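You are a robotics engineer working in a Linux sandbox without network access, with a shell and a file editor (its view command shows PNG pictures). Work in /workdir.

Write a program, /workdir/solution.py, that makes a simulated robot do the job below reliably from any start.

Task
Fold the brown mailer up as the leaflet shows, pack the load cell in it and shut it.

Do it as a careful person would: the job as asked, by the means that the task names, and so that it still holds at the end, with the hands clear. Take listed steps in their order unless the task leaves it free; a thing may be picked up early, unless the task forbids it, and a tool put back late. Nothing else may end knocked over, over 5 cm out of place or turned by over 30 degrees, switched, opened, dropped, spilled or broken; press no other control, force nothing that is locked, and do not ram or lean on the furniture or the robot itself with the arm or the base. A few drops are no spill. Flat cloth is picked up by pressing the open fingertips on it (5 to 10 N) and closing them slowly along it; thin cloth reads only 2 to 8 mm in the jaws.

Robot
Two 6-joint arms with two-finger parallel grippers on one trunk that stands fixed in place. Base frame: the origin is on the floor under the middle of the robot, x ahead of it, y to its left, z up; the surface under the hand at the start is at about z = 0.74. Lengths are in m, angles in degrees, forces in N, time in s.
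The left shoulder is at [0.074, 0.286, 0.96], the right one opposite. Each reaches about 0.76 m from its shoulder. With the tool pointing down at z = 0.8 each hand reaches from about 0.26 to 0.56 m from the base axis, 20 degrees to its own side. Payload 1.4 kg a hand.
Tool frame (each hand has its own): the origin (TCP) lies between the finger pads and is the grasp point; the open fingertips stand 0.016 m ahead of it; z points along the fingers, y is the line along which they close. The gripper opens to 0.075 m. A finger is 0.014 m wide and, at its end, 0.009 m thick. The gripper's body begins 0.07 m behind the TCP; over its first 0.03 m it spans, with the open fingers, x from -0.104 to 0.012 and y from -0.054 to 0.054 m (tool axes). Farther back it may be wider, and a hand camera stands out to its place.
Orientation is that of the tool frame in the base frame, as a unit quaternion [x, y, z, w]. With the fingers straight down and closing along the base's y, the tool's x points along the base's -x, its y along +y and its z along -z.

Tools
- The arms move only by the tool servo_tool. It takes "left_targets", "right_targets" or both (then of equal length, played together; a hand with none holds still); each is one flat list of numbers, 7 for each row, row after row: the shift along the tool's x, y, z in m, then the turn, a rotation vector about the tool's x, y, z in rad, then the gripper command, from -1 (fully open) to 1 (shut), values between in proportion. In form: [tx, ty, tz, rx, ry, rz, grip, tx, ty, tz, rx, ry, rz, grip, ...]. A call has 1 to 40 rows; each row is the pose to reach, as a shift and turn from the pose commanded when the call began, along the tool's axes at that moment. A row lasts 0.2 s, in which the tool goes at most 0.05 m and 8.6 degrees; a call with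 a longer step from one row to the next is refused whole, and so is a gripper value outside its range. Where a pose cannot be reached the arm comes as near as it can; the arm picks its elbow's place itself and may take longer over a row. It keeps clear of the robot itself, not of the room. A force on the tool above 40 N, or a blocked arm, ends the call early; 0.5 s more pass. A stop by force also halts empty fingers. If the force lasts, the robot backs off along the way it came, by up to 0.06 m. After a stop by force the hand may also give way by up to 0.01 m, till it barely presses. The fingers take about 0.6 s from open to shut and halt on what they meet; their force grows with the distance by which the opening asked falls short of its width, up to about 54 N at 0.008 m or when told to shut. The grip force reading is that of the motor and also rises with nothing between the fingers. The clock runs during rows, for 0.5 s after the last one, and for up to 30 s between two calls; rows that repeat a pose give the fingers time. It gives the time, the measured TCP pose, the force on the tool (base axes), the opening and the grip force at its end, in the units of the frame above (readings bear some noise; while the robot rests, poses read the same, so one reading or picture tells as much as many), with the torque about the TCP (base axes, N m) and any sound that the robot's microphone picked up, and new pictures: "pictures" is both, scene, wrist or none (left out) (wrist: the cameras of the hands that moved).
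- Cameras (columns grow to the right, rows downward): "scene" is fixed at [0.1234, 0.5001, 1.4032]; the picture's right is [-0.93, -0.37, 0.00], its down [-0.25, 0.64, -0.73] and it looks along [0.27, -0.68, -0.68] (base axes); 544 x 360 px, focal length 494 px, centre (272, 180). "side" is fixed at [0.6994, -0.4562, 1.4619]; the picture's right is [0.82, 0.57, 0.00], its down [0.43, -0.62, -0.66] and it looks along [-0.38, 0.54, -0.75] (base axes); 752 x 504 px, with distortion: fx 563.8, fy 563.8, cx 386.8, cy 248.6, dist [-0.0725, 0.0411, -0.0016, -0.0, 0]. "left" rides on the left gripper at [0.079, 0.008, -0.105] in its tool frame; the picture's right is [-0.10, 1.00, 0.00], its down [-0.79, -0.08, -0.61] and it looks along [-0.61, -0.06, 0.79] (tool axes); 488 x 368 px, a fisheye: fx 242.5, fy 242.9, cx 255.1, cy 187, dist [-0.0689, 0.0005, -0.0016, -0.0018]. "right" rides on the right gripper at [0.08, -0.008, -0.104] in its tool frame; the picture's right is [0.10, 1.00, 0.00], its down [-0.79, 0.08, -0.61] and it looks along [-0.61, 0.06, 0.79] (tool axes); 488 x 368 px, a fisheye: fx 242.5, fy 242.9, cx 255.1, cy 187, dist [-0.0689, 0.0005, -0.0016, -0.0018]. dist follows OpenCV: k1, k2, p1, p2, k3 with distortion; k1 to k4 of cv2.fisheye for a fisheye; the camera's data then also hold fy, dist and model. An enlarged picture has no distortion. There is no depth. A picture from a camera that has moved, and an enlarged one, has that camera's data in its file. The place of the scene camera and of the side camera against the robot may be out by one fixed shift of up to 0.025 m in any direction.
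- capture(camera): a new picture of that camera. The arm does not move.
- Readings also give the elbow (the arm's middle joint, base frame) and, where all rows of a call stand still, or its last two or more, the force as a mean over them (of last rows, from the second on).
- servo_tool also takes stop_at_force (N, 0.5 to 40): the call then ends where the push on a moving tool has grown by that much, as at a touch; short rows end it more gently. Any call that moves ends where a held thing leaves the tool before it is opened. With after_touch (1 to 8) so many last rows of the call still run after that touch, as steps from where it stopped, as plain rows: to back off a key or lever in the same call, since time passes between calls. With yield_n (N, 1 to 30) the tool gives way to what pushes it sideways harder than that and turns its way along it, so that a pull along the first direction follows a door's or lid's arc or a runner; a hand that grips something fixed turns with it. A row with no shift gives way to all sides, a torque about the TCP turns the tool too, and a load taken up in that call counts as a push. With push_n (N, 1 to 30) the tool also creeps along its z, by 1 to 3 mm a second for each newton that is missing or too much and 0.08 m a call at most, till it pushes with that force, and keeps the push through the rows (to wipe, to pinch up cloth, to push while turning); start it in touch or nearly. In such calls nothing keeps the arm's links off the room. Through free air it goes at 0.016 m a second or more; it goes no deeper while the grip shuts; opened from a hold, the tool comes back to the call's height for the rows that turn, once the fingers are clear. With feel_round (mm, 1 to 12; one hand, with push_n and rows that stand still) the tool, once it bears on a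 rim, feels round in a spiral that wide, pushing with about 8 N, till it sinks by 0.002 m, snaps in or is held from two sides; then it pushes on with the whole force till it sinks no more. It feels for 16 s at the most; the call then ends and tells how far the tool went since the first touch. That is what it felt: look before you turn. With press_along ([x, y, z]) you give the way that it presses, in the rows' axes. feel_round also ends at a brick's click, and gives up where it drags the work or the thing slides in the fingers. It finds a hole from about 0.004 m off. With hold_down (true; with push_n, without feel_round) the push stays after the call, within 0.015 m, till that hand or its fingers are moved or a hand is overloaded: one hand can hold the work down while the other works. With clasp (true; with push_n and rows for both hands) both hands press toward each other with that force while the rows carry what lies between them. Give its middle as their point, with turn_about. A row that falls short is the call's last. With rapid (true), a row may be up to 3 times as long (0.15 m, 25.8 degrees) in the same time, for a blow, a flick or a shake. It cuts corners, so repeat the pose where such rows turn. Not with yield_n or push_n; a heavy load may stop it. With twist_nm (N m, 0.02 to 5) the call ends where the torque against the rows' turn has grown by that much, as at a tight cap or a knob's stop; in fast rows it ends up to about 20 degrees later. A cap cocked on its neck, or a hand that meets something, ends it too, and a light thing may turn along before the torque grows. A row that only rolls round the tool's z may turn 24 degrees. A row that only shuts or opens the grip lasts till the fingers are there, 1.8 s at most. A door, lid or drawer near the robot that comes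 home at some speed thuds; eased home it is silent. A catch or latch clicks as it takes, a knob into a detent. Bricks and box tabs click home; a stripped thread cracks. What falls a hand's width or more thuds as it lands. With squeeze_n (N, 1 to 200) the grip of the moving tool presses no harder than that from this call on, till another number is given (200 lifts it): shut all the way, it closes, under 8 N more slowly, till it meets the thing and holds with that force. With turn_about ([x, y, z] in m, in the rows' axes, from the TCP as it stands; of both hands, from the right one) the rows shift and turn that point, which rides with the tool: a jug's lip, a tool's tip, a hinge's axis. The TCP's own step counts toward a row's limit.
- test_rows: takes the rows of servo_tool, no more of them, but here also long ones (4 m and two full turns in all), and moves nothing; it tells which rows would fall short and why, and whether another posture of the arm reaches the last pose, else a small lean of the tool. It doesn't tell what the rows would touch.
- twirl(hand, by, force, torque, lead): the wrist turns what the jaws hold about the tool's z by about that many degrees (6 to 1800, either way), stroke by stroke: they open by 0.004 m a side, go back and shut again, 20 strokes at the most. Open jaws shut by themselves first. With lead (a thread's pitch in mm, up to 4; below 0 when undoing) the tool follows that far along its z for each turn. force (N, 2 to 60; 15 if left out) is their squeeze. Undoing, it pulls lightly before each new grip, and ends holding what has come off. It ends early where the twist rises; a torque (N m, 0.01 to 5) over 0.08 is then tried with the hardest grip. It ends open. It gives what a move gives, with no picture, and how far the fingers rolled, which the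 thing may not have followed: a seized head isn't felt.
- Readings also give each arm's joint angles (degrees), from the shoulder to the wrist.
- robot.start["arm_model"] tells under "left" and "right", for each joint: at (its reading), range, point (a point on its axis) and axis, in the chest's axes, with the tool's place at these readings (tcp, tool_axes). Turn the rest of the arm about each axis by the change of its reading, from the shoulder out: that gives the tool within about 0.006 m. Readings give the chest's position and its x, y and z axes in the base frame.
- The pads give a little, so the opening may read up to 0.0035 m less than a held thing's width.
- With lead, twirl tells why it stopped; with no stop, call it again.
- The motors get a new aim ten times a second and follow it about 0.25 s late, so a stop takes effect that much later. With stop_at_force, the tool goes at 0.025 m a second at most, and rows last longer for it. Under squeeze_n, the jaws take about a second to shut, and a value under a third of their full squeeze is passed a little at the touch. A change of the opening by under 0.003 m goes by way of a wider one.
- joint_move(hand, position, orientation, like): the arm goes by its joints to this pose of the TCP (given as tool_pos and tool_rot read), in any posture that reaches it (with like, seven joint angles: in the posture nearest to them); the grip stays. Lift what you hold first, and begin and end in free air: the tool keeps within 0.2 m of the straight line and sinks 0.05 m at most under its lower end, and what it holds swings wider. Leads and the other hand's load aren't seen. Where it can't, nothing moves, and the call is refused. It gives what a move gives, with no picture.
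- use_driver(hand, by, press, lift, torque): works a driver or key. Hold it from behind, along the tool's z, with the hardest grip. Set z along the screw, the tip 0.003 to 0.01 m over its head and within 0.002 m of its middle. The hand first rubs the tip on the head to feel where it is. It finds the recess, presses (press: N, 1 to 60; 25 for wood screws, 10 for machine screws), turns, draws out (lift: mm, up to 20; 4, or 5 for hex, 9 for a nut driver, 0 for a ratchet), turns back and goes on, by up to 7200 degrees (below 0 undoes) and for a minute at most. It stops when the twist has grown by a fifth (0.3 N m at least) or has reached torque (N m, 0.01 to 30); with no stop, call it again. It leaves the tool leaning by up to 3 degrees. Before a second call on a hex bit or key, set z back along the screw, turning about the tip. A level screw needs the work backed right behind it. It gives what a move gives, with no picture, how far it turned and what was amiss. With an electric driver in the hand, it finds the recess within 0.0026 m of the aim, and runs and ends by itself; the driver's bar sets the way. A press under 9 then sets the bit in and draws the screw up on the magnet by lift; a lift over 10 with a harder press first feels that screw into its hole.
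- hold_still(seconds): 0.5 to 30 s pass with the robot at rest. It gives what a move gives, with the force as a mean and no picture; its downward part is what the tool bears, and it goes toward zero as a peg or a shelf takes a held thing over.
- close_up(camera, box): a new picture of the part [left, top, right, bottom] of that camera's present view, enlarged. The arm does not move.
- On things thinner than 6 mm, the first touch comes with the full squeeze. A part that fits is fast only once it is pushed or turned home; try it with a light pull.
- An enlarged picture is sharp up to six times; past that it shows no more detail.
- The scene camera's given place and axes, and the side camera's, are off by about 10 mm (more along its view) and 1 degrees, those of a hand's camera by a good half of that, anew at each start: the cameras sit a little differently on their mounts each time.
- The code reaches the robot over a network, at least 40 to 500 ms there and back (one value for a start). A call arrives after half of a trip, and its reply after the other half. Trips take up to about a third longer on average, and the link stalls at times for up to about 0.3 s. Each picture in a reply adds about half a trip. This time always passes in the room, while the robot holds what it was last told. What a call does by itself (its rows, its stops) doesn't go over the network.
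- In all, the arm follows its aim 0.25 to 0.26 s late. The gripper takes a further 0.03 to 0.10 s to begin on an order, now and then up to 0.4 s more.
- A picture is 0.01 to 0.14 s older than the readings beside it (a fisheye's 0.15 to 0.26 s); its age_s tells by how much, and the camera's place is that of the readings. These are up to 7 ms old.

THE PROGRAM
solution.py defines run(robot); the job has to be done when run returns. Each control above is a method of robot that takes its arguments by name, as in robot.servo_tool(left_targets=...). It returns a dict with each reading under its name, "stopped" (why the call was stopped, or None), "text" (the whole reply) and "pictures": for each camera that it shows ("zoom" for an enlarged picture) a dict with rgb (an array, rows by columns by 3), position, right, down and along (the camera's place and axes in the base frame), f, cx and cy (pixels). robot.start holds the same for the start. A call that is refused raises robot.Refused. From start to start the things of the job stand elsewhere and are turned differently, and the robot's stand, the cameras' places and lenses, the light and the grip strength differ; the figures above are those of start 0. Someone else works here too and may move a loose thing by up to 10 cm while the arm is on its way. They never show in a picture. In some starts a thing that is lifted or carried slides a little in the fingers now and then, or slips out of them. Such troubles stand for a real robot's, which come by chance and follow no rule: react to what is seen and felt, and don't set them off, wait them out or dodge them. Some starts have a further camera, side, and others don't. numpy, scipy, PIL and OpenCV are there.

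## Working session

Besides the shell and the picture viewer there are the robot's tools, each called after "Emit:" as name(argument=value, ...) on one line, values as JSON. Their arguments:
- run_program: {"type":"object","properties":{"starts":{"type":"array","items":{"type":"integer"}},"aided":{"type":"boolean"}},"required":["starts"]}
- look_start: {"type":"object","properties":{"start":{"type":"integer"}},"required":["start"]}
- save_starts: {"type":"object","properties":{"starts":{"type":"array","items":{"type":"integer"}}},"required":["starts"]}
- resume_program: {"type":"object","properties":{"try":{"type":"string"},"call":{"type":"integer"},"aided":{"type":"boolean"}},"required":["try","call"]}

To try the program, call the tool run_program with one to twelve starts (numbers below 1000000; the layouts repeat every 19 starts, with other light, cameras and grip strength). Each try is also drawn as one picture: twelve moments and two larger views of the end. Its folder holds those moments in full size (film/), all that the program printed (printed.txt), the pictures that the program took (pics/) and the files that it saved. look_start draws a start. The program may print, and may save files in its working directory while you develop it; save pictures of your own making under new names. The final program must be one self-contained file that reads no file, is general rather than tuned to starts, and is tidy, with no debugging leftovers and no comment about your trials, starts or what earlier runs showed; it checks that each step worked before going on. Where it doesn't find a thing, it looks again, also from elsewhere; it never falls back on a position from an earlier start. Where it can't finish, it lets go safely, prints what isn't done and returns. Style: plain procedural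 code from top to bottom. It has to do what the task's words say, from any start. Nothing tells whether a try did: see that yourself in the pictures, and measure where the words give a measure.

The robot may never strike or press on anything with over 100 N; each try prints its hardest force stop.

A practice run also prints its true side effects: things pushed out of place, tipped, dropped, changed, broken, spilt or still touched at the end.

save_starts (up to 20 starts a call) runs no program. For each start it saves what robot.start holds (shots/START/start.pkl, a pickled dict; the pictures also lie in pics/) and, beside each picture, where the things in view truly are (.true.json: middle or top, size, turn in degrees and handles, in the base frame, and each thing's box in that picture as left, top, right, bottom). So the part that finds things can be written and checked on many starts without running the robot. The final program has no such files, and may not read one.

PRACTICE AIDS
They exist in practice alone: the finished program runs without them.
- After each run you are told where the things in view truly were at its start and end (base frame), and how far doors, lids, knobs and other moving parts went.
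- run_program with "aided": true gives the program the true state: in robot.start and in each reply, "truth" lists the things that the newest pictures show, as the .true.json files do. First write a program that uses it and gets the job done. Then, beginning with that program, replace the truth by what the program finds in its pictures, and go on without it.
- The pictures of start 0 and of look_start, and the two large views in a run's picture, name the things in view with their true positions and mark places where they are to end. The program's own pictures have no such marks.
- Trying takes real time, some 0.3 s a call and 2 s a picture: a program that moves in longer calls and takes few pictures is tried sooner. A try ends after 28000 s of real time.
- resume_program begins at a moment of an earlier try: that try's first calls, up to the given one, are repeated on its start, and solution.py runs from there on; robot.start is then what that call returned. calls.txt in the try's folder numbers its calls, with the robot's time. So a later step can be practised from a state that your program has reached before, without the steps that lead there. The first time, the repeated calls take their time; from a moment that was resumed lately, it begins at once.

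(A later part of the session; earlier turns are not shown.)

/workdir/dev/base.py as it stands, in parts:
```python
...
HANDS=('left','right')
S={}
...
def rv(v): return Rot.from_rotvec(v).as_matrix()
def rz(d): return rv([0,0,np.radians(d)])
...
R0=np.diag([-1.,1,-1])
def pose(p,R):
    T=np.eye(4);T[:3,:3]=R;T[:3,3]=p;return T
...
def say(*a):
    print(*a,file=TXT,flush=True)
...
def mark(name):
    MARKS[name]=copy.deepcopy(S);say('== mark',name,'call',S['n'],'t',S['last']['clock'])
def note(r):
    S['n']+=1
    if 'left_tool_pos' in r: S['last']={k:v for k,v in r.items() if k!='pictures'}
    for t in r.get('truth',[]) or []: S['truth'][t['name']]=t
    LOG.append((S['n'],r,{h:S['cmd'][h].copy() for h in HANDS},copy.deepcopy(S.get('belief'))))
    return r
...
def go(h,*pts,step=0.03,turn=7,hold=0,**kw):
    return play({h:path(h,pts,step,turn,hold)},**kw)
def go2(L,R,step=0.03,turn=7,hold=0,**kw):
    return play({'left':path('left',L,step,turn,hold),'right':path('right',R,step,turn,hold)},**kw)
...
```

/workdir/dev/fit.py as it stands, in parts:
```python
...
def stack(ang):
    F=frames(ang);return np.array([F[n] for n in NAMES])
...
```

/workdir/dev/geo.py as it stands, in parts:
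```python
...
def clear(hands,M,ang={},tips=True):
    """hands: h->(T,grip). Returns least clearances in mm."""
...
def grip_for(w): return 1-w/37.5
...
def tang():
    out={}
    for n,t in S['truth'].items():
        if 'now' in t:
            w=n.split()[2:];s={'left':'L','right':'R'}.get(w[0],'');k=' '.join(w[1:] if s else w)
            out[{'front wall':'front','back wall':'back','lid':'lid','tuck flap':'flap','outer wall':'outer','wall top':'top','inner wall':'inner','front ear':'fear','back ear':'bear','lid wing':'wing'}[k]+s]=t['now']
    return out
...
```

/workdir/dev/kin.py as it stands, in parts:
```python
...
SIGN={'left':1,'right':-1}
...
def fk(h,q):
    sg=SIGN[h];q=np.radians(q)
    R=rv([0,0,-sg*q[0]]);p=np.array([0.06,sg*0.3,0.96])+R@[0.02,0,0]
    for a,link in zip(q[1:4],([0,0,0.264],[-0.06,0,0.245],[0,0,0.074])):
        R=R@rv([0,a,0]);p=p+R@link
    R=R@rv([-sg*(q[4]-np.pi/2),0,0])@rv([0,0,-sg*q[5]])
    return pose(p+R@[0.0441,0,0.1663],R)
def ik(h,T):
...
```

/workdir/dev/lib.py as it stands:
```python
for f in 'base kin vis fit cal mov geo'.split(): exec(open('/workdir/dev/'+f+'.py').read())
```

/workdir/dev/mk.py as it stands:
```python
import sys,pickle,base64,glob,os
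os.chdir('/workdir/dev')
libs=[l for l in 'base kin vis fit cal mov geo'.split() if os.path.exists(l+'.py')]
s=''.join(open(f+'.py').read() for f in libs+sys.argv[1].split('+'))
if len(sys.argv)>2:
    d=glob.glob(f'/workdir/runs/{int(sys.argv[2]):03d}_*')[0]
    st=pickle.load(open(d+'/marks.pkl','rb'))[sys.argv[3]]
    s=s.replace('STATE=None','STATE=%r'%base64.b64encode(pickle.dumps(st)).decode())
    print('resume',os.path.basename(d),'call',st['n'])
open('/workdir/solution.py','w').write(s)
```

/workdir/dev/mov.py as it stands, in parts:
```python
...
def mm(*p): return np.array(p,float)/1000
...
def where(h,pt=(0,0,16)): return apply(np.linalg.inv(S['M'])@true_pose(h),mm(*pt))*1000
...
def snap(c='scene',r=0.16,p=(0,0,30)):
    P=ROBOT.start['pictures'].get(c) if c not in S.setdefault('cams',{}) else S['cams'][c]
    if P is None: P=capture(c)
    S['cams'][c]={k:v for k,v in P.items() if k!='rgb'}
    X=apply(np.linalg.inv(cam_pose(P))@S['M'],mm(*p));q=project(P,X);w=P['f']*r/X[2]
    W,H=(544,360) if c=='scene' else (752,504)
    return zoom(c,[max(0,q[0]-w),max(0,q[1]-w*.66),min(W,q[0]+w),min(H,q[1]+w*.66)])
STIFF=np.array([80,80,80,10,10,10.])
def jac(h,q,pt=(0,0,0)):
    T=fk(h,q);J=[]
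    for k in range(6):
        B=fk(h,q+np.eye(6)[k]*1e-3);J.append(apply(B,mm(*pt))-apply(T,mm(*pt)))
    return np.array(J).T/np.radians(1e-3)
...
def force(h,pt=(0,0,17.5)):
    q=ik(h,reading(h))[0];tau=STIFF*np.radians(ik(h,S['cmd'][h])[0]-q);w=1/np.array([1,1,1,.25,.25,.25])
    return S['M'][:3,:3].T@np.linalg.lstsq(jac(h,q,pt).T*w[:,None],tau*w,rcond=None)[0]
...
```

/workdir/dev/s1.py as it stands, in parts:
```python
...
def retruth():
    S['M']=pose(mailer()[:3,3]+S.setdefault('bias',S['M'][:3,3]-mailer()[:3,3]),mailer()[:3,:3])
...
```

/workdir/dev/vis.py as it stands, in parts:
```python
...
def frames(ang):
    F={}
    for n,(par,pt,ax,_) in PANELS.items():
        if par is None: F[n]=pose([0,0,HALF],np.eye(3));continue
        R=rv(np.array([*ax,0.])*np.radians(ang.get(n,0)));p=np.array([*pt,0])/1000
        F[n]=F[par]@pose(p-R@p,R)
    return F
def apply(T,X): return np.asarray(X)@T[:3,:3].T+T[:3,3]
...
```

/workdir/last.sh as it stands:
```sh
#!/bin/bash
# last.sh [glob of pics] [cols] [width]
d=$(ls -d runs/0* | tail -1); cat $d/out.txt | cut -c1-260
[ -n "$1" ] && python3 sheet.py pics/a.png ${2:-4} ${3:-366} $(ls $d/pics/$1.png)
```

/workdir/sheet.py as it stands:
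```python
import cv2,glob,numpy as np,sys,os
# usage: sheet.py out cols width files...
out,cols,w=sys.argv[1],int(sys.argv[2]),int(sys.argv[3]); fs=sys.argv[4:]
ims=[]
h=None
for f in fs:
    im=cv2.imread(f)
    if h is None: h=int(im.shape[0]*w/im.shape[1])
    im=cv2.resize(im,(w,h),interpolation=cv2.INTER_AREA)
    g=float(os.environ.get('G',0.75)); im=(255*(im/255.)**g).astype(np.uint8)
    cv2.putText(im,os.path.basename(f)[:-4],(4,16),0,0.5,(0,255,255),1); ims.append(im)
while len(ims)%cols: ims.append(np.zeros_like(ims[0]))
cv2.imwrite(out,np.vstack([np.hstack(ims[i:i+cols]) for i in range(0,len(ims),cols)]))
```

Emit:
resume_program(try="023_start10", call=34, aided=true)

```text
start 10: the program ran to its end; ended at 237 s after 45 calls; force stops 0; side effects: none; picture: runs/026_start10/film.png
truly, at the start (base frame, m): brown mailer middle [0.4, 0.043, 0.741], turned -73.0 degrees; load cell middle [0.547, -0.141, 0.758], turned 27.0 degrees; brown mailer inside top [0.404, 0.044, 0.743], turned -73.0 degrees; brown mailer left front ear middle [0.31, 0.108, 0.741], turned to -0.0 degrees (shut 90.0, open 0.0); red cable nut middle [0.435, -0.377, 0.897], turned -90.0 degrees; brown mailer left outer wall middle [0.371, 0.137, 0.741], turned to -0.0 degrees (shut 90.0, open 0.0); cable bushing middle [0.435, -0.377, 0.881], turned -90.0 degrees; brown mailer left wall top middle [0.363, 0.163, 0.741], turned to -0.0 degrees (shut 90.0, open 0.0); brown mailer front wall middle [0.335, 0.023, 0.741], turned to 0.0 degrees (shut 90.0, open 0.0); blue head plate middle [0.435, -0.377, 0.869], turned -90.0 degrees; brown mailer left inner wall middle [0.355, 0.189, 0.741], turned to -0.0 degrees (shut 90.0, open 0.0); rubber middle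 [0.435, -0.377, 0.855], turned -90.0 degrees; neck disc middle [0.435, -0.377, 0.842], turned -90.0 degrees; brown mailer left back ear middle [0.438, 0.148, 0.741], turned to 0.0 degrees (shut 90.0, open 0.0); rubber middle [0.435, -0.377, 0.83], turned -90.0 degrees; brown mailer back wall middle [0.466, 0.064, 0.741], turned to -0.0 degrees (shut 90.0, open 0.0)
truly, at the end (base frame, m): brown mailer middle [0.443, 0.138, 0.742], turned -56.0 degrees; load cell middle [0.547, -0.141, 0.758], turned 27.0 degrees; brown mailer inside top [0.446, 0.14, 0.743], turned -56.0 degrees; brown mailer front wall middle [0.403, 0.111, 0.766], turned to 80.3 degrees (shut 90.0, open 0.0); brown mailer right front ear middle [0.453, 0.038, 0.764], turned to -0.9 degrees (shut 90.0, open 0.0); brown mailer left front ear middle [0.353, 0.183, 0.764], turned to -0.9 degrees (shut 90.0, open 0.0); brown mailer right outer wall middle [0.498, 0.057, 0.742], turned to 0.0 degrees (shut 90.0, open 0.0); brown mailer right wall top middle [0.514, 0.034, 0.742], turned to -0.0 degrees (shut 90.0, open 0.0); red cable nut middle [0.435, -0.377, 0.897], turned -90.0 degrees; cable bushing middle [0.435, -0.377, 0.881], turned -90.0 degrees; brown mailer back wall middle [0.499, 0.177, 0.742], turned to 0.2 degrees (shut 90.0, open 0.0); blue head plate middle [0.435, -0.377, 0.869], turned -90.0 degrees; brown mailer right inner wall middle [0.529, 0.012, 0.742], turned to -0.0 degrees (shut 90.0, open 0.0); brown mailer left outer wall middle [0.387, 0.218, 0.742], turned to 0.1 degrees (shut 90.0, open 0.0); brown mailer right back ear middle [0.548, 0.103, 0.742], turned to 0.5 degrees (shut 90.0, open 0.0); rubber middle [0.435, -0.377, 0.855], turned -90.0 degrees
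truly, parts that move: brown mailer left front ear turns from 90 (shut) to 0 (open) degrees: -0 at the start, -5 to -0 on the way, -0.9 at the end; brown mailer left outer wall turns from 90 (shut) to 0 (open) degrees: -0 at the start, -0 to 0.8 on the way, 0.1 at the end; brown mailer left wall top turns from 90 (shut) to 0 (open) degrees: -0 at the start, -0.1 to -0 on the way, 0 at the end; brown mailer front wall turns from 90 (shut) to 0 (open) degrees: 0 at the start, 0 to 136.1 on the way, 80.3 at the end; brown mailer left inner wall turns from 90 (shut) to 0 (open) degrees: -0 at the start, -0.1 to -0 on the way, -0 at the end; brown mailer left back ear turns from 90 (shut) to 0 (open) degrees: 0 at the start, 0 to 1 on the way, 1 at the end; brown mailer back wall turns from 90 (shut) to 0 (open) degrees: -0 at the start, -0.5 to 0.2 on the way, 0.2 at the end; brown mailer right front ear turns from 90 (shut) to 0 (open) degrees: 0.2 at the start, -5 to 0.2 on the way, -0.9 at the end
```

```bash
cd /workdir; ./last.sh '*left' 6 300
```

```text
('crush', 135, np.float64(21.305529424777255)) l t 95.5 at [ 24.5 -36.2  17.7] F [ -1.7   1.7 -19.7] | fw=61 row=1 | [0.376, 0.105, 0.741] -64.0 0
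13.358006711007238 30.3 23.5
   up l t 100.7 at [ 20.2 -60.4  75.7] F [0.2 0.1 1.7] | fw=23 low=1 row=1 | [0.384, 0.111, 0.742] -62.0 1
== mark c1 call 41 t 100.7
('crush', 150, np.float64(22.96233090661933)) l t 110.8 at [ 28.2  -9.6 -32.7] F [-0.1  1.9 -5.9] | fw=23 | [0.402, 0.113, 0.742] -60.0 0
10.304015702811078 10.0 0.0
   up l t 115.9 at [ 21.9 -60.3  75.6] F [-0.   0.2  1.8] | fw=23 | [0.404, 0.115, 0.742] -60.0 0
== mark c150_0 call 48 t 115.9
('crush', 160, np.float64(22.99343143940643)) l t 127.2 at [ 22.5 -25.1   2.3] F [ -1.1   0.9 -17.1] | fw=117 | [0.404, 0.114, 0.741] -60.0 0
7.368755896605158 8.3 0.5
   up l t 132.4 at [ 20.9 -58.   75.5] F [0.1 0.  1.6] | fw=61 lbe=1 low=1 row=1 | [0.41, 0.119, 0.742] -58.0 0
== mark c160_0 call 55 t 132.4
('crush', 160, np.float64(43.38348231265786)) l t 143.1 at [24.2 -5.6  3.2] F [ -1.3   0.8 -17.3] | fw=136 lbe=1 lfe=-5 rfe=-5 row=1 | [0.413, 0.121, 0.741] -59.0 0
17.23120992424843 17.5 1.5
   up l t 173.8 at [ 20.8 -38.2  75.1] F [0.  0.1 1.8] | fw=80 lbe=1 lfe=-1 low=1 rfe=-1 row=1 | [0.418, 0.125, 0.742] -58.0 0
== mark c160_25 call 63 t 173.8
('crush', 170, 50) l t 184.4 at [23.1 -8.3  4.4] F [ -1.6   1.6 -18.2] | fw=135 lbe=1 lfe=-2 rfe=-2 row=1 | [0.421, 0.126, 0.741] -59.0 0
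16.17630617857843 17.3 7.3
   up l t 189.5 at [ 20.1 -31.3  75.6] F [0.3 0.  1.4] | fw=80 lbe=1 lfe=-1 low=1 rfe=-1 row=1 | [0.428, 0.132, 0.742] -57.0 0
== mark c170_0 call 70 t 189.5
('crush', 176, 50) l t 200.3 at [ 22.5 -16.    3.9] F [ -1.9   2.4 -18.3] | fw=128 lbe=1 lfe=-1 low=1 rfe=-1 row=1 | [0.429, 0.133, 0.741] -57.0 0
9.093816611649338 17.0 11.4
   up l t 205.9 at [ 30.1 -44.1 128.6] F [ -0.2   3.9 -20.6] | fw=80 lbe=1 lfe=-1 rfe=-1 | [0.443, 0.138, 0.742] -56.0 0
== mark c176_0 call 77 t 205.9
 l t 236.6 at [ 30.6 -43.3 129.5] F [ -0.2   3.8 -20.8] | fw=80 lbe=1 lfe=-1 rfe=-1 | [0.443, 0.138, 0.742] -56.0 0
== mark end call 79 t 236.6
```

View /workdir/pics/a.png

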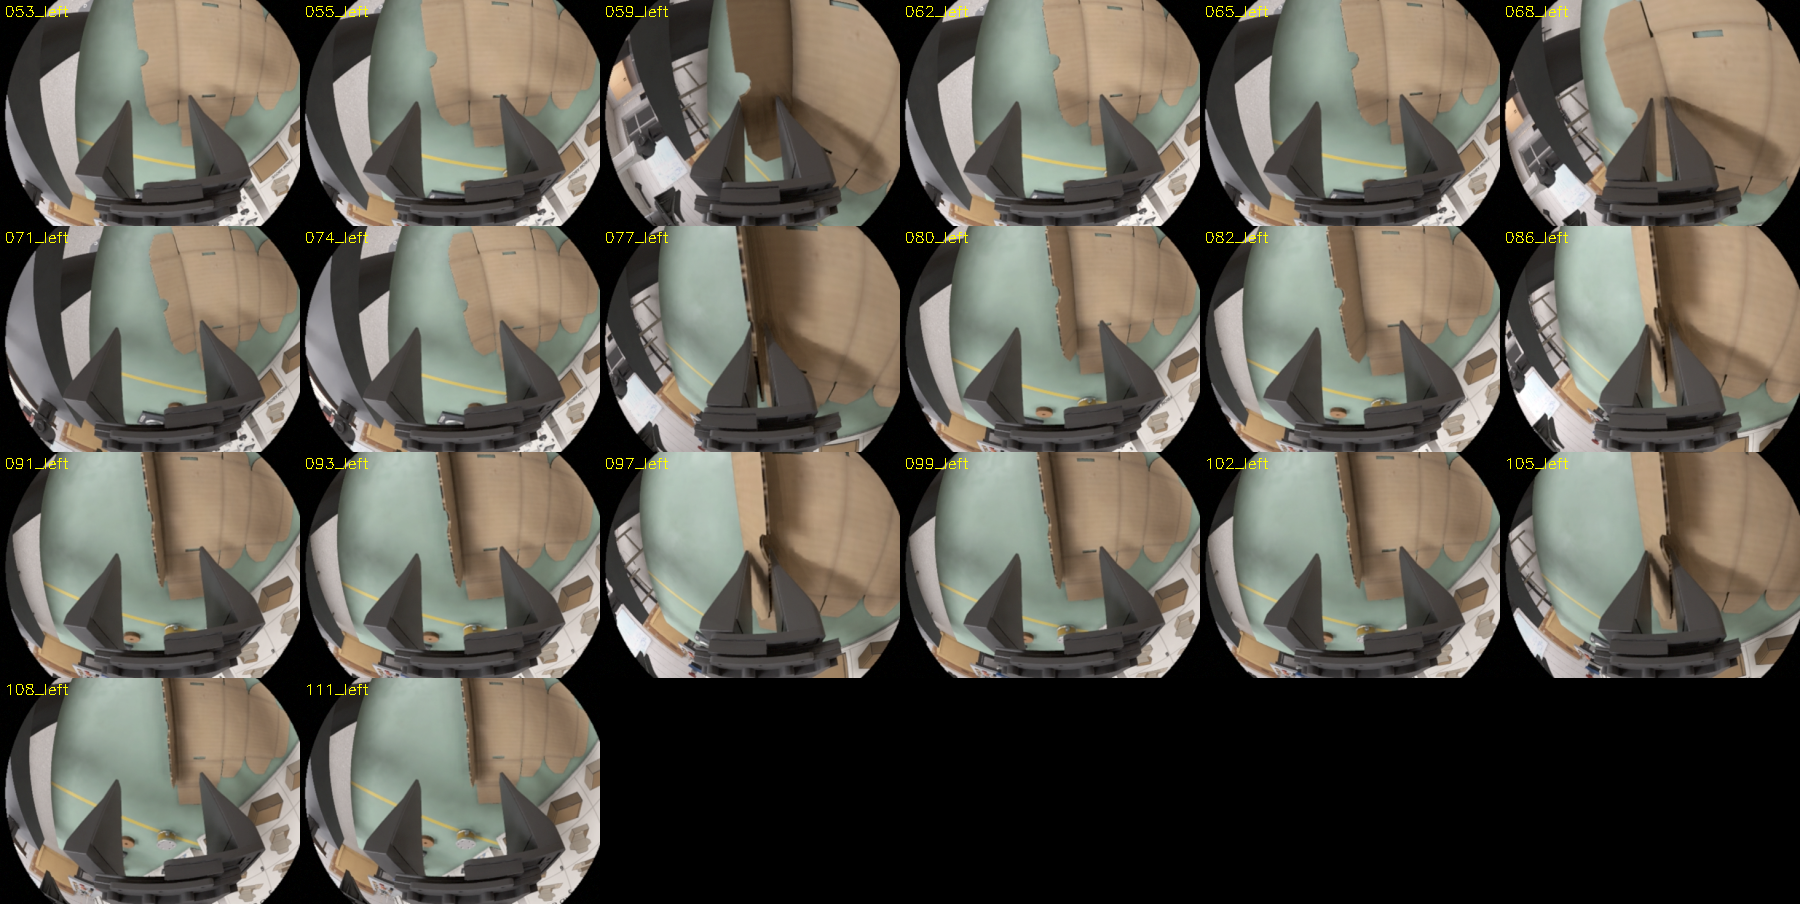

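```bash
cd /workdir/dev; cat > key.py <<'E'

# ---- keyframes in the mailer's frame (mm)
END=np.array([0,0,17.5])
def key(p,R,pt=END,gap=0,F=(0,0,0),ang=None,M=None):
    return dict(p=np.array(p,float),R=R,pt=np.array(pt,float),gap=gap,F=np.array(F,float),ang=ang,M=M)
def corner(R,n,gap=0):
    """The point of the fingertips that leads when the hand moves along n."""
    d=R.T@n;return np.array([7*np.tanh(8*d[0]),(7.5+gap/2)*np.tanh(8*d[1]),17.5])
def lean(cam,az,by):
    """Fingers down, camera towards azimuth cam, then the hand leant over towards azimuth az."""
    return rv(np.radians(by)*np.array([-np.sin(np.radians(az)),np.cos(np.radians(az)),0]))@rz(cam-180)@R0
def on(panel,u,v,ang,w=-1.4):
    F=frames(ang)[panel];return apply(F,mm(u,v,w))*1000,F[:3,2]
def touch(panel,u,v,ang,R,off=0,f=0,gap=0):
    p,n=on(panel,u,v,ang,-1.4-off);return key(p,R,corner(R,n,gap),gap,f*n,dict(ang))
def shift(k,d,**kw): return {**k,'p':k['p']+d,**kw}
def back_off(k,d,**kw): return shift(k,-d*k['R'][:,2],**{'F':np.zeros(3),**kw})
def pinch(panel,u,v,ang,d,side,gap=0,F=(0,0,0)):
    """Fingers astride a panel, pointing along azimuth d of the flat blank."""
    P=frames(ang)[panel];z=P[:3,:3]@rz(d)[:,0];y=side*P[:3,2]
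    return key(apply(P,mm(u,v,0))*1000,np.stack([np.cross(y,z),y,z],1),END,gap,F,dict(ang))
def press(x,y,R,f=14): return key((x,y,2.8),R,corner(R,[0,0,-1]),0,(0,0,-f))
def world(k):
    return (S['M'] if k['M'] is None else k['M'])@pose(mm(*k['p'])-k['R']@mm(*k['pt']),k['R'])
def command(h,k):
    M=S['M'] if k['M'] is None else k['M']
    q,m=ik(h,world(k));q=q-S['dq'][h]+np.degrees(jac(h,q,k['pt']).T@(M[:3,:3]@k['F'])/STIFF);C=fk(h,q)
    if ik(h,C)[1]<0.5 or m<-5: raise RuntimeError(f'out of reach {h} {q} {k["p"]}')
    return C,grip_for(k['gap'])
def do(h,*keys,**kw): return go(h,*[command(h,k) for k in keys],**kw)
def do2(L,R,**kw): return go2([command('left',k) for k in L],[command('right',k) for k in R],**kw)
def flat(x,y,yaw): return pose([x,y,.74],rz(yaw))
def check(h,keys,other=None,ang={},each=False):
    worst={};o=HANDS[h=='left']
    for i,k in enumerate(keys):
        H={h:(world(k),grip_for(k['gap']))}
        if other: H[o]=(world(other),grip_for(other['gap']))
        c=clear(H,S['M'] if k['M'] is None else k['M'],k['ang'] or ang)
        if each: print(i,c)
        for n,v in c.items():
            m=n[:2] if '_' in n else n
            if v<worst.get(m,(1e9,))[0]: worst[m]=(v,n,i)
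    return ' '.join(f'{n}={v}@{i}' for v,n,i in worst.values())
def state(tag='',h=None,pt=END):
    t=S['truth']['brown mailer']
    say(tag,'t',S['last']['clock'],*([h[0],where(h,pt),'F',force(h,pt)] if h else []),'|',' '.join('%s=%.0f'%(k,v) for k,v in tang().items() if abs(v)>2),'|',t['centre'],t['yaw'],t['tilt'])
def peek(tag='',h=None,cam='scene',move=True):
    snap(cam,0.2)
    if move: retruth()
    state(tag,h)
E
sed -i "s/mov geo'/mov geo key'/" mk.py lib.py
cat > a10.py <<'E'
exec(open('/workdir/dev/lib.py').read())
S['dq']={h:np.zeros(6) for h in HANDS}
for P in ((.38,.10,-40),(.38,.08,-25),(.40,.08,-10)):
  S['M']=flat(*P);print(P)
  H=press(0,30,lean(180,90,30))
  for cam in (0,-90,180):
    ks=[touch('front',0,-80,{'front':a},lean(cam,-90,30)) for a in (60,90,130,160)]
    print(' front',cam,check('right',ks,H))
  for cam,az,by in ((0,0,45),(-90,0,45),(-90,-20,45),(-45,-20,45)):
    H=press(40,5,lean(cam,az,by))
    ks=[touch('back',40,80,{'front':90,'back':a},lean(180,90,l)) for a,l in ((80,50),(100,40),(130,15),(150,0))]
    print(' back',cam,az,by,check('left',ks,H))
  ks=[key((40,200,8),lean(180,90,50)),key((40,160,80),lean(180,90,50)),key((40,120,110),lean(180,90,50))]
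  print(' under',check('left',ks),[ik('left',world(k))[0] for k in ks])
E
python3 a10.py
```

```text
(0.38, 0.1, -40)
 front 0 rreach=35@2 rdeck=-5@0 rtable=40@3 r_front=18@0 lreach=28@0 ldeck=134@0 ltable=28@0 l_back=26@0 hands=20@3
 front -90 rreach=63@0 rdeck=6@0 rtable=41@3 r_front=18@0 lreach=28@0 ldeck=134@0 ltable=28@0 l_back=26@0 hands=-9@3
 front 180 rreach=32@1 rdeck=-7@0 rtable=40@3 r_front=18@0 lreach=28@0 ldeck=134@0 ltable=28@0 l_back=26@0 hands=20@3
 back 0 0 45 lreach=-38@0 ldeck=108@0 ltable=42@0 l_lid=17@0 rreach=-22@0 rdeck=75@0 rtable=17@0 r_wingR=-1@0 hands=-64@3
 back -90 0 45 lreach=-38@0 ldeck=108@0 ltable=42@0 l_lid=17@0 rreach=-109@0 rdeck=69@0 rtable=23@0 r_bearR=-1@0 hands=-57@3
 back -90 -20 45 lreach=-38@0 ldeck=108@0 ltable=42@0 l_lid=17@0 rreach=-4@0 rdeck=75@0 rtable=22@0 r_wingR=-1@0 hands=-50@3
 back -45 -20 45 lreach=-38@0 ldeck=108@0 ltable=42@0 l_lid=17@0 rreach=36@0 rdeck=143@0 rtable=19@0 r_wingR=-1@0 hands=-70@3
 under lreach=-199@0 ldeck=107@0 ltable=19@0 l_flap=20@0 [array([ -0.7,  93.2,  13.8, 110.8,  54.5, -53.2]), array([  2.3,  86.4,  13.8, 115.9,  52.7, -50.2]), array([  5.6,  83.1,  13.8, 117.1,  50.8, -46.8])]
(0.38, 0.08, -25)
 front 0 rreach=15@0 rdeck=9@0 rtable=40@3 r_front=18@0 lreach=42@0 ldeck=105@0 ltable=28@0 l_back=26@0 hands=20@3
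 front -90 rreach=60@0 rdeck=54@0 rtable=41@3 r_front=18@0 lreach=42@0 ldeck=105@0 ltable=28@0 l_back=26@0 hands=-9@3
 front 180 rreach=49@3 rdeck=10@0 rtable=40@3 r_front=18@0 lreach=42@0 ldeck=105@0 ltable=28@0 l_back=26@0 hands=20@3
 back 0 0 45 lreach=13@0 ldeck=115@3 ltable=42@0 l_lid=17@0 rreach=-80@0 rdeck=74@0 rtable=17@0 r_wingR=-1@0 hands=-64@3
 back -90 0 45 lreach=13@0 ldeck=115@3 ltable=42@0 l_lid=17@0 rreach=-176@0 rdeck=66@0 rtable=23@0 r_bearR=-1@0 hands=-52@3
 back -90 -20 45 lreach=13@0 ldeck=115@3 ltable=42@0 l_lid=17@0 rreach=-77@0 rdeck=74@0 rtable=22@0 r_wingR=-1@0 hands=-57@3
 back -45 -20 45 lreach=13@0 ldeck=115@3 ltable=42@0 l_lid=17@0 rreach=-22@0 rdeck=78@0 rtable=19@0 r_wingR=-1@0 hands=-71@3
 under lreach=-77@0 ldeck=106@0 ltable=19@0 l_flap=20@0 [array([ -5.6,  93.1,  13.8, 104.4,  48.8, -42.7]), array([ -1.9,  85.4,  13.8, 109.1,  46.9, -38.2]), array([  2.2,  81.7,  13.8, 109.3,  45.1, -33.2])]
(0.4, 0.08, -10)
 front 0 rreach=-8@0 rdeck=62@0 rtable=40@3 r_front=18@0 lreach=53@0 ldeck=101@0 ltable=28@0 l_back=26@0 hands=20@3
 front -90 rreach=68@3 rdeck=117@0 rtable=41@3 r_front=18@0 lreach=53@0 ldeck=101@0 ltable=28@0 l_back=26@0 hands=-9@3
 front 180 rreach=66@0 rdeck=62@0 rtable=40@3 r_front=18@0 lreach=53@0 ldeck=101@0 ltable=28@0 l_back=26@0 hands=20@3
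 back 0 0 45 lreach=32@3 ldeck=130@3 ltable=42@0 l_lid=17@0 rreach=-174@0 rdeck=70@0 rtable=17@0 r_wingR=-1@0 hands=-37@3
 back -90 0 45 lreach=32@3 ldeck=130@3 ltable=42@0 l_lid=17@0 rreach=-277@0 rdeck=60@0 rtable=23@0 r_bearR=-1@0 hands=-47@3
 back -90 -20 45 lreach=32@3 ldeck=130@3 ltable=42@0 l_lid=17@0 rreach=-189@0 rdeck=70@0 rtable=22@0 r_wingR=-1@0 hands=-40@3
 back -45 -20 45 lreach=32@3 ldeck=130@3 ltable=42@0 l_lid=17@0 rreach=-126@0 rdeck=74@0 rtable=19@0 r_wingR=-1@0 hands=-50@3
 under lreach=4@0 ldeck=132@0 ltable=19@0 l_flap=20@0 [array([-11.8,  80.3,  39.6,  83.9,  44.7, -31.9]), array([ -7.4,  65.2,  53. ,  81.4,  43. , -26. ]), array([ -2.7,  57.6,  60.4,  76.8,  41.6, -19.3])]
```

```bash
cd /workdir/dev; cat > s3.py <<'E'
def back_keys(x=0):
    R=lean(180,90,50);ks=[]
    for b,l,panel,v in ((14,10,'flap',212),(26,18,'flap',205),(38,26,'flap',198),(48,26,'lid',170),(60,20,'lid',140),(74,14,'lid',110),(90,10,'back',84)):
        ks.append(touch(panel,x,v,{'front':45,'back':b,'lid':l},R))
    for b in (105,120,135,145,155):
        ks.append(touch('back',x,80,{'front':45,'back':b,'lid':min(10,115-b)},R,f=3))
    return ks
E
cat > a10.py <<'E'
exec(open('/workdir/dev/lib.py').read());exec(open('s3.py').read())
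S['dq']={h:np.zeros(6) for h in HANDS}
for P in ((.40,.06,0),(.40,.05,10),(.41,.04,20),(.39,.02,5)):
  S['M']=flat(*P);print(P)
  H=press(0,-22,lean(180,-90,40))
  print(' back',check('left',back_keys(),H))
  print(' under',check('left',[key((0,240,8),lean(180,90,50)),key((0,200,8),lean(180,90,50))]))
print(check('left',back_keys(),H,each=True))
E
python3 a10.py
```

```text
(0.4, 0.06, 0)
 back lreach=31@0 ldeck=89@0 ltable=35@11 l_flap=12@2 rreach=54@0 rdeck=89@0 rtable=25@0 r_flap=-1@10 hands=21@11
 under lreach=30@0 ldeck=89@0 ltable=19@0 l_flap=20@1
(0.4, 0.05, 10)
 back lreach=38@1 ldeck=33@0 ltable=35@11 l_flap=12@2 rreach=51@0 rdeck=103@0 rtable=25@0 r_flap=-1@10 hands=21@11
 under lreach=38@1 ldeck=28@0 ltable=19@0 l_flap=20@1
(0.41, 0.04, 20)
 back lreach=38@0 ldeck=-9@0 ltable=35@11 l_flap=12@2 rreach=44@0 rdeck=131@0 rtable=25@0 r_flap=-1@10 hands=21@11
 under lreach=38@0 ldeck=-14@0 ltable=19@0 l_flap=20@1
(0.39, 0.02, 5)
 back lreach=38@0 ldeck=50@0 ltable=35@11 l_flap=12@2 rreach=51@0 rdeck=86@0 rtable=25@0 r_flap=-1@10 hands=21@11
 under lreach=38@1 ldeck=48@0 ltable=19@0 l_flap=20@1
0 {'lreach': 38, 'ldeck': 50, 'ltable': 66, 'l_flap': 22, 'rreach': 51, 'rdeck': 86, 'rtable': 25, 'r_front': 5, 'hands': 217}
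1 {'lreach': 38, 'ldeck': 56, 'ltable': 105, 'l_flap': 15, 'rreach': 51, 'rdeck': 86, 'rtable': 25, 'r_front': 5, 'hands': 197}
2 {'lreach': 38, 'ldeck': 67, 'ltable': 131, 'l_flap': 12, 'rreach': 51, 'rdeck': 86, 'rtable': 25, 'r_front': 5, 'hands': 159}
3 {'lreach': 39, 'ldeck': 64, 'ltable': 117, 'l_flap': 15, 'rreach': 51, 'rdeck': 86, 'rtable': 25, 'r_front': 5, 'hands': 127}
4 {'lreach': 40, 'ldeck': 63, 'ltable': 95, 'l_lid': 18, 'rreach': 51, 'rdeck': 86, 'rtable': 25, 'r_front': 5, 'hands': 107}
5 {'lreach': 41, 'ldeck': 63, 'ltable': 71, 'l_lid': 21, 'rreach': 51, 'rdeck': 86, 'rtable': 25, 'r_front': 5, 'hands': 88}
6 {'lreach': 41, 'ldeck': 64, 'ltable': 47, 'l_lid': 24, 'rreach': 51, 'rdeck': 86, 'rtable': 25, 'r_front': 5, 'hands': 64}
7 {'lreach': 42, 'ldeck': 65, 'ltable': 42, 'l_lid': 27, 'rreach': 51, 'rdeck': 86, 'rtable': 25, 'r_front': 5, 'hands': 53}
8 {'lreach': 42, 'ldeck': 66, 'ltable': 39, 'l_back': 30, 'rreach': 51, 'rdeck': 86, 'rtable': 25, 'r_front': 5, 'hands': 44}
9 {'lreach': 43, 'ldeck': 67, 'ltable': 42, 'l_back': 31, 'rreach': 51, 'rdeck': 86, 'rtable': 25, 'r_lid': 3, 'hands': 33}
10 {'lreach': 44, 'ldeck': 67, 'ltable': 40, 'l_back': 29, 'rreach': 51, 'rdeck': 86, 'rtable': 25, 'r_flap': -1, 'hands': 27}
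11 {'lreach': 44, 'ldeck': 68, 'ltable': 35, 'l_back': 27, 'rreach': 51, 'rdeck': 86, 'rtable': 25, 'r_flap': -1, 'hands': 21}
lreach=38@0 ldeck=50@0 ltable=35@11 l_flap=12@2 rreach=51@0 rdeck=86@0 rtable=25@0 r_flap=-1@10 hands=21@11
```

```bash
cd /workdir/dev; cat >> s3.py <<'E'
def planar(M): return np.array([M[0,3],M[1,3],np.degrees(np.arctan2(M[1,0],M[0,0]))])
def carry(h,goal,x=22,side=1,d=90,now=None,th=88):
    now=tang()['front'] if now is None else now
    P=lambda a,gap,f=0:pinch('front',x,-66,{'front':a},d,side,gap,(0,0,-f))
    a0=max(now,55);first={**P(now,26),'R':P(max(now+10,46),0)['R']}
    do(h,back_off(first,55),first,P(a0,26)if 0 else {**first,'R':P(a0,0)['R']})
    do(h,{**first,'R':P(a0,0)['R'],'gap':0},squeeze_n=40)
    ks=[P(a,0,2) for a in np.linspace(a0,th,4)];A=planar(S['M']);D=np.array(goal)-A;D[2]=(D[2]+180)%360-180
    ks+=[{**P(th,0,1),'M':flat(*(A+u*D))} for u in np.linspace(0,1,12)]
    do(h,*ks,step=.02,turn=6,hold=1);S['M']=flat(*goal)
    do(h,P(th-15,0,1),P(max(now,th-35),0),P(max(now,th-35),26),squeeze_n=200)
    do(h,back_off(P(max(now,th-35),26),60))
def park(h): go(h,pose([0.29,SIGN[h]*0.26,0.95],R0))
def back_op():
    R=lean(180,90,50);H=lean(180,-90,40);a=tang()['front']
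    p,_=on('front',20,-84,{'front':a},1.4);U=lean(180,-90,15)
    do2([key((0,262,60),R),key((0,262,10),R)],[key(p+[0,0,40],U),key(p+[0,0,6],U)])
    p,_=on('front',20,-84,{'front':14},1.4)
    do('right',key(p,U,corner(U,[0,0,-1])),step=.01,hold=1);peek('tilt','right',move=False)
    do('left',key((0,192,14),R));peek('under','left',move=False)
    do('right',key(p+[0,0,60],U),key((0,-22,70),H));peek('let go')
    k=press(0,-22,H,20)
    do('right',shift(k,(0,0,25),F=np.zeros(3)));do('right',shift(k,0,F=np.zeros(3)),k,step=.008,hold=1);peek('hold','right',move=False);mark('backhold')
    ks=back_keys()
    for part in (ks[:3],ks[3:7],ks[7:10],ks[10:]):
        do('left',*part,step=.015,hold=1);peek(part[-1]['ang'],'left',move=False)
    note(ROBOT.hold_still(seconds=5))
    do('left',*[shift(k,0,F=np.zeros(3)) for k in ks[:5:-1]],back_off(ks[6],50))
    do('right',shift(k,0,F=np.zeros(3)),back_off(k,90));peek('back done');mark('back')
E
cat > e12.py <<'E'
def main():
    S.pop('bias',None);S['bias']=np.zeros(3);retruth()
    carry('left',(.40,.06,0));peek('carried');mark('carried')
    do('left',key((0,60,130),lean(180,90,20)))
    back_op()
E
python3 mk.py s1+s3+e12 25 s2
```

```text
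resume 025_start10 call 41
```

Emit:
resume_program(try="025_start10", call=41, aided=true)

```text
start 10: the program ran to its end; ended at 106 s after 3 calls; force stops 0; side effects: cell box front is still touched; picture: runs/027_start10/film.png
truly, at the start (base frame, m): brown mailer middle [0.4, 0.043, 0.741], turned -73.0 degrees; load cell middle [0.547, -0.141, 0.758], turned 27.0 degrees; brown mailer inside top [0.404, 0.044, 0.743], turned -73.0 degrees; brown mailer left front ear middle [0.31, 0.108, 0.741], turned to -0.0 degrees (shut 90.0, open 0.0); red cable nut middle [0.435, -0.377, 0.897], turned -90.0 degrees; brown mailer left outer wall middle [0.371, 0.137, 0.741], turned to -0.0 degrees (shut 90.0, open 0.0); cable bushing middle [0.435, -0.377, 0.881], turned -90.0 degrees; brown mailer left wall top middle [0.363, 0.163, 0.741], turned to -0.0 degrees (shut 90.0, open 0.0); brown mailer front wall middle [0.335, 0.023, 0.741], turned to 0.0 degrees (shut 90.0, open 0.0); blue head plate middle [0.435, -0.377, 0.869], turned -90.0 degrees; brown mailer left inner wall middle [0.355, 0.189, 0.741], turned to -0.0 degrees (shut 90.0, open 0.0); rubber middle [0.435, -0.377, 0.855], turned -90.0 degrees; neck disc middle [0.435, -0.377, 0.842], turned -90.0 degrees; brown mailer left back ear middle [0.438, 0.148, 0.741], turned to 0.0 degrees (shut 90.0, open 0.0); rubber middle [0.435, -0.377, 0.83], turned -90.0 degrees; brown mailer back wall middle [0.466, 0.064, 0.741], turned to -0.0 degrees (shut 90.0, open 0.0)
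truly, at the end (base frame, m): brown mailer middle [0.398, 0.076, 0.743], turned 0.0 degrees; load cell middle [0.547, -0.141, 0.758], turned 27.0 degrees; brown mailer inside top [0.398, 0.08, 0.744], turned 0.0 degrees; brown mailer front wall middle [0.398, 0.03, 0.767], turned to 85.5 degrees (shut 90.0, open 0.0); brown mailer right front ear middle [0.486, 0.031, 0.767], turned to 0.2 degrees (shut 90.0, open 0.0); brown mailer right outer wall middle [0.496, 0.077, 0.745], turned to 0.4 degrees (shut 90.0, open 0.0); brown mailer left front ear middle [0.309, 0.03, 0.764], turned to 0.0 degrees (shut 90.0, open 0.0); brown mailer right wall top middle [0.524, 0.077, 0.745], turned to 0.0 degrees (shut 90.0, open 0.0); brown mailer back wall middle [0.397, 0.145, 0.743], turned to 0.4 degrees (shut 90.0, open 0.0); brown mailer left outer wall middle [0.3, 0.076, 0.742], turned to 1.2 degrees (shut 90.0, open 0.0); brown mailer right back ear middle [0.486, 0.144, 0.745], turned to 0.1 degrees (shut 90.0, open 0.0); brown mailer right inner wall middle [0.551, 0.077, 0.746], turned to 0.0 degrees (shut 90.0, open 0.0); brown mailer left wall top middle [0.272, 0.075, 0.742], turned to -0.0 degrees (shut 90.0, open 0.0); brown mailer left back ear middle [0.309, 0.143, 0.742], turned to 1.1 degrees (shut 90.0, open 0.0); brown mailer left inner wall middle [0.245, 0.075, 0.742], turned to -0.0 degrees (shut 90.0, open 0.0); brown mailer lid middle [0.397, 0.212, 0.743], turned to 0.0 degrees (shut 90.0, open 0.0)
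truly, parts that move: brown mailer left front ear turns from 90 (shut) to 0 (open) degrees: -0 at the start, -0 to -0 on the way, 0 at the end; brown mailer left outer wall turns from 90 (shut) to 0 (open) degrees: -0 at the start, -0 to 1.2 on the way, 1.2 at the end; brown mailer left wall top turns from 90 (shut) to 0 (open) degrees: -0 at the start, -0 to -0 on the way, -0 at the end; brown mailer front wall turns from 90 (shut) to 0 (open) degrees: 0 at the start, 0 to 85.5 on the way, 85.5 at the end; brown mailer left inner wall turns from 90 (shut) to 0 (open) degrees: -0 at the start, -0 to -0 on the way, -0 at the end; brown mailer left back ear turns from 90 (shut) to 0 (open) degrees: 0 at the start, 0 to 1.1 on the way, 1.1 at the end; brown mailer back wall turns from 90 (shut) to 0 (open) degrees: -0 at the start, -0 to 0.4 on the way, 0.4 at the end; brown mailer right front ear turns from 90 (shut) to 0 (open) degrees: 0.2 at the start, 0.2 to 0.2 on the way, 0.2 at the end
```

```bash
cd /workdir; ./last.sh '*zoom*' 4 400
```

```text
  File "solution.py", line 33, in run
  File "solution.py", line 538, in main
  File "solution.py", line 517, in carry
  File "solution.py", line 426, in do
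  File "solution.py", line 424, in command
    if ik(h,C)[1]<0.5 or m<-5: raise RuntimeError(f'out of reach {h} {q} {k["p"]}')
RuntimeError: out of reach left [ 38.5  85.7  12.7  95.4 102.2  43.7] [ 22.  -50.4  22.4]
== mark end call 44 t 105.8
ls: cannot access 'runs/027_start10/pics/*zoom*.png': No such file or directory
Traceback (most recent call last):
  File "/workdir/sheet.py", line 13, in <module>
    cv2.imwrite(out,np.vstack([np.hstack(ims[i:i+cols]) for i in range(0,len(ims),cols)]))
                    ~~~~~~~~~^^^^^^^^^^^^^^^^^^^^^^^^^^^^^^^^^^^^^^^^^^^^^^^^^^^^^^^^^^^^
ValueError: need at least one array to concatenate
```

```bash
cd /workdir/dev; cat > dry.py <<'E'
import os,sys
os.makedirs('/tmp/dry',exist_ok=True);os.chdir('/tmp/dry');open('out.txt','w').close()
G={'__name__':'dry'};exec(compile(open('/workdir/solution.py').read(),'solution.py','exec'),G)
np=G['np'];S=G['S'];Rot=G['Rot']
class Fake:
    def r(s,new={}):
        r=dict(S['last']);r['stopped']=None;r.pop('truth',None)
        for h in G['HANDS']:
            T=new.get(h,S['cmd'][h]);r[h+'_tool_pos']=T[:3,3];r[h+'_tool_rot']=Rot.from_matrix(T[:3,:3]).as_quat()
        r['pictures']={};return r
    def servo_tool(s,**k):
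        new={}
        for h in G['HANDS']:
            if h+'_targets' in k:
                for row in np.reshape(k[h+'_targets'],(-1,7)):
                    new[h]=S['cmd'][h]@G['pose'](row[:3],G['rv'](row[3:6]));q,m=G['ik'](h,new[h])
                    if m<0.3: G['say']('DRY row out of reach',h,q,S['n']);break
        o={h:(new.get(h,S['cmd'][h]),S['grip'][h]) for h in G['HANDS']};c=G['clear'](o,S['M'])
        bad={n:v for n,v in c.items() if '_' not in n and v<8 and 'reach' not in n}
        if bad: G['say']('DRY',S['n'],bad)
        return s.r(new)
    def hold_still(s,**k): return s.r()
    def joint_move(s,hand,position,orientation,**k): return s.r({hand:G['pose'](position,Rot.from_quat(orientation).as_matrix())})
G['peek']=G['retruth']=G['snap']=G['relook']=G['capture']=G['state']=lambda *a,**k:None
G['run'](Fake());print(open('out.txt').read())
E
cat > /workdir/b.sh <<'E'
#!/bin/bash
cd /workdir/dev; python3 mk.py "$@" && python3 dry.py | grep -v '^== mark' | cut -c1-200
E
chmod +x /workdir/b.sh
python3 - <<'E'
s=open('s3.py').read()
s=s.replace("""    do(h,P(th-15,0,1),P(max(now,th-35),0),P(max(now,th-35),26),squeeze_n=200)
    do(h,back_off(P(max(now,th-35),26),60))""","""    k=shift(P(th,74),(0,-12,0));do(h,shift(P(th,36),(0,-6,0)),k,step=.004,squeeze_n=200)
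    do(h,back_off(k,60))""")
open('s3.py','w').write(s)
E
../b.sh s1+s3+e12 25 s2
```

```text
resume 025_start10 call 41
DRY 41 {'ldeck': -21}
DRY 42 {'ldeck': -21}
DRY 52 {'rtable': -50}
DRY 53 {'rtable': -50}
DRY 54 {'rtable': -50}
DRY 55 {'rtable': -50}
DRY 56 {'rtable': -50}
DRY 58 {'rtable': -50}
```

Emit:
resume_program(try="025_start10", call=41, aided=true)

```text
start 10: the program ran to its end; ended at 145 s after 30 calls; force stops 0; side effects: none; picture: runs/028_start10/film.png
truly, at the start (base frame, m): brown mailer middle [0.4, 0.043, 0.741], turned -73.0 degrees; load cell middle [0.547, -0.141, 0.758], turned 27.0 degrees; brown mailer inside top [0.404, 0.044, 0.743], turned -73.0 degrees; brown mailer left front ear middle [0.31, 0.108, 0.741], turned to -0.0 degrees (shut 90.0, open 0.0); red cable nut middle [0.435, -0.377, 0.897], turned -90.0 degrees; brown mailer left outer wall middle [0.371, 0.137, 0.741], turned to -0.0 degrees (shut 90.0, open 0.0); cable bushing middle [0.435, -0.377, 0.881], turned -90.0 degrees; brown mailer left wall top middle [0.363, 0.163, 0.741], turned to -0.0 degrees (shut 90.0, open 0.0); brown mailer front wall middle [0.335, 0.023, 0.741], turned to 0.0 degrees (shut 90.0, open 0.0); blue head plate middle [0.435, -0.377, 0.869], turned -90.0 degrees; brown mailer left inner wall middle [0.355, 0.189, 0.741], turned to -0.0 degrees (shut 90.0, open 0.0); rubber middle [0.435, -0.377, 0.855], turned -90.0 degrees; neck disc middle [0.435, -0.377, 0.842], turned -90.0 degrees; brown mailer left back ear middle [0.438, 0.148, 0.741], turned to 0.0 degrees (shut 90.0, open 0.0); rubber middle [0.435, -0.377, 0.83], turned -90.0 degrees; brown mailer back wall middle [0.466, 0.064, 0.741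], turned to -0.0 degrees (shut 90.0, open 0.0)
truly, at the end (base frame, m): brown mailer middle [0.397, 0.096, 0.742], turned 1.0 degrees; load cell middle [0.547, -0.141, 0.758], turned 27.0 degrees; brown mailer inside top [0.397, 0.1, 0.743], turned 1.0 degrees; brown mailer front wall middle [0.398, 0.032, 0.756], turned to 35.4 degrees (shut 90.0, open 0.0); brown mailer lid middle [0.394, 0.231, 0.742], turned to 0.2 degrees (shut 90.0, open 0.0); brown mailer back wall middle [0.396, 0.165, 0.742], turned to 0.1 degrees (shut 90.0, open 0.0); brown mailer left lid wing middle [0.315, 0.23, 0.742], turned to 0.9 degrees (shut 90.0, open 0.0); brown mailer left front ear middle [0.31, 0.032, 0.755], turned to 0.0 degrees (shut 90.0, open 0.0); brown mailer right front ear middle [0.487, 0.035, 0.755], turned to 0.2 degrees (shut 90.0, open 0.0); brown mailer right lid wing middle [0.474, 0.233, 0.742], turned to 0.2 degrees (shut 90.0, open 0.0); brown mailer tuck flap middle [0.393, 0.294, 0.742], turned to -0.0 degrees (shut 90.0, open 0.0); brown mailer left back ear middle [0.307, 0.161, 0.742], turned to 1.0 degrees (shut 90.0, open 0.0); brown mailer right back ear middle [0.484, 0.164, 0.742], turned to 0.2 degrees (shut 90.0, open 0.0); brown mailer left outer wall middle [0.299, 0.094, 0.742], turned to 0.5 degrees (shut 90.0, open 0.0); brown mailer right outer wall middle [0.495, 0.098, 0.742], turned to 0.1 degrees (shut 90.0, open 0.0); brown mailer left wall top middle [0.271, 0.094, 0.742], turned to -0.0 degrees (shut 90.0, open 0.0)
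truly, parts that move: brown mailer left front ear turns from 90 (shut) to 0 (open) degrees: -0 at the start, -0 to -0 on the way, 0 at the end; brown mailer left outer wall turns from 90 (shut) to 0 (open) degrees: -0 at the start, -0 to 1.1 on the way, 0.5 at the end; brown mailer left wall top turns from 90 (shut) to 0 (open) degrees: -0 at the start, -0 to -0 on the way, -0 at the end; brown mailer front wall turns from 90 (shut) to 0 (open) degrees: 0 at the start, 0 to 85.6 on the way, 35.4 at the end; brown mailer left inner wall turns from 90 (shut) to 0 (open) degrees: -0 at the start, -0 to -0 on the way, -0 at the end; brown mailer left back ear turns from 90 (shut) to 0 (open) degrees: 0 at the start, 0 to 1.1 on the way, 1 at the end; brown mailer back wall turns from 90 (shut) to 0 (open) degrees: -0 at the start, -0 to 0.5 on the way, 0.1 at the end; brown mailer right front ear turns from 90 (shut) to 0 (open) degrees: 0.2 at the start, 0.2 to 0.2 on the way, 0.2 at the end
```

```bash
cd /workdir; ./last.sh '*zoom*' 4 400
```

```text
carried t 108.5 | front=46 | [0.397, 0.096, 0.742] 1.0 0
== mark carried call 48 t 108.5
tilt t 115.7 r [ 21.9 -73.5  22.9] F [-0.1  0.8 -2.5] | front=35 | [0.397, 0.096, 0.742] 1.0 0
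under t 117.1 l [ -0.5 193.7  12.8] F [ 0.2 -0.4 -0. ] | front=34 | [0.397, 0.096, 0.741] 1.0 0
let go t 119.1 | front=35 | [0.397, 0.096, 0.742] 1.0 0
hold t 124.9 r [ -1.7 -22.5  -0.7] F [ -0.5   0.7 -18.1] | front=35 | [0.397, 0.096, 0.741] 1.0 0
== mark backhold call 59 t 124.9
{'front': 45, 'back': 38, 'lid': 26} t 128.2 l [ -0.3 136.4 117.2] F [ 0.2 -0.2  0.4] | front=35 | [0.397, 0.096, 0.741] 1.0 0
{'front': 45, 'back': 90, 'lid': 10} t 131.3 l [ 2.6 52.  37.7] F [-0.1 -1.5 -1.2] | front=35 | [0.397, 0.096, 0.741] 1.0 0
{'front': 45, 'back': 135, 'lid': -20} t 133.1 l [-1.2 14.8 28.7] F [ 0.  -0.6 -0.7] | front=35 | [0.397, 0.096, 0.741] 1.0 0
{'front': 45, 'back': 155, 'lid': -40} t 134.5 l [-1.3  9.3 18.3] F [ 0.1 -1.2 -1.3] | front=35 | [0.397, 0.096, 0.741] 1.0 0
back done t 144.8 | front=35 | [0.397, 0.096, 0.742] 1.0 0
== mark back call 71 t 144.8
== mark end call 71 t 144.8
```

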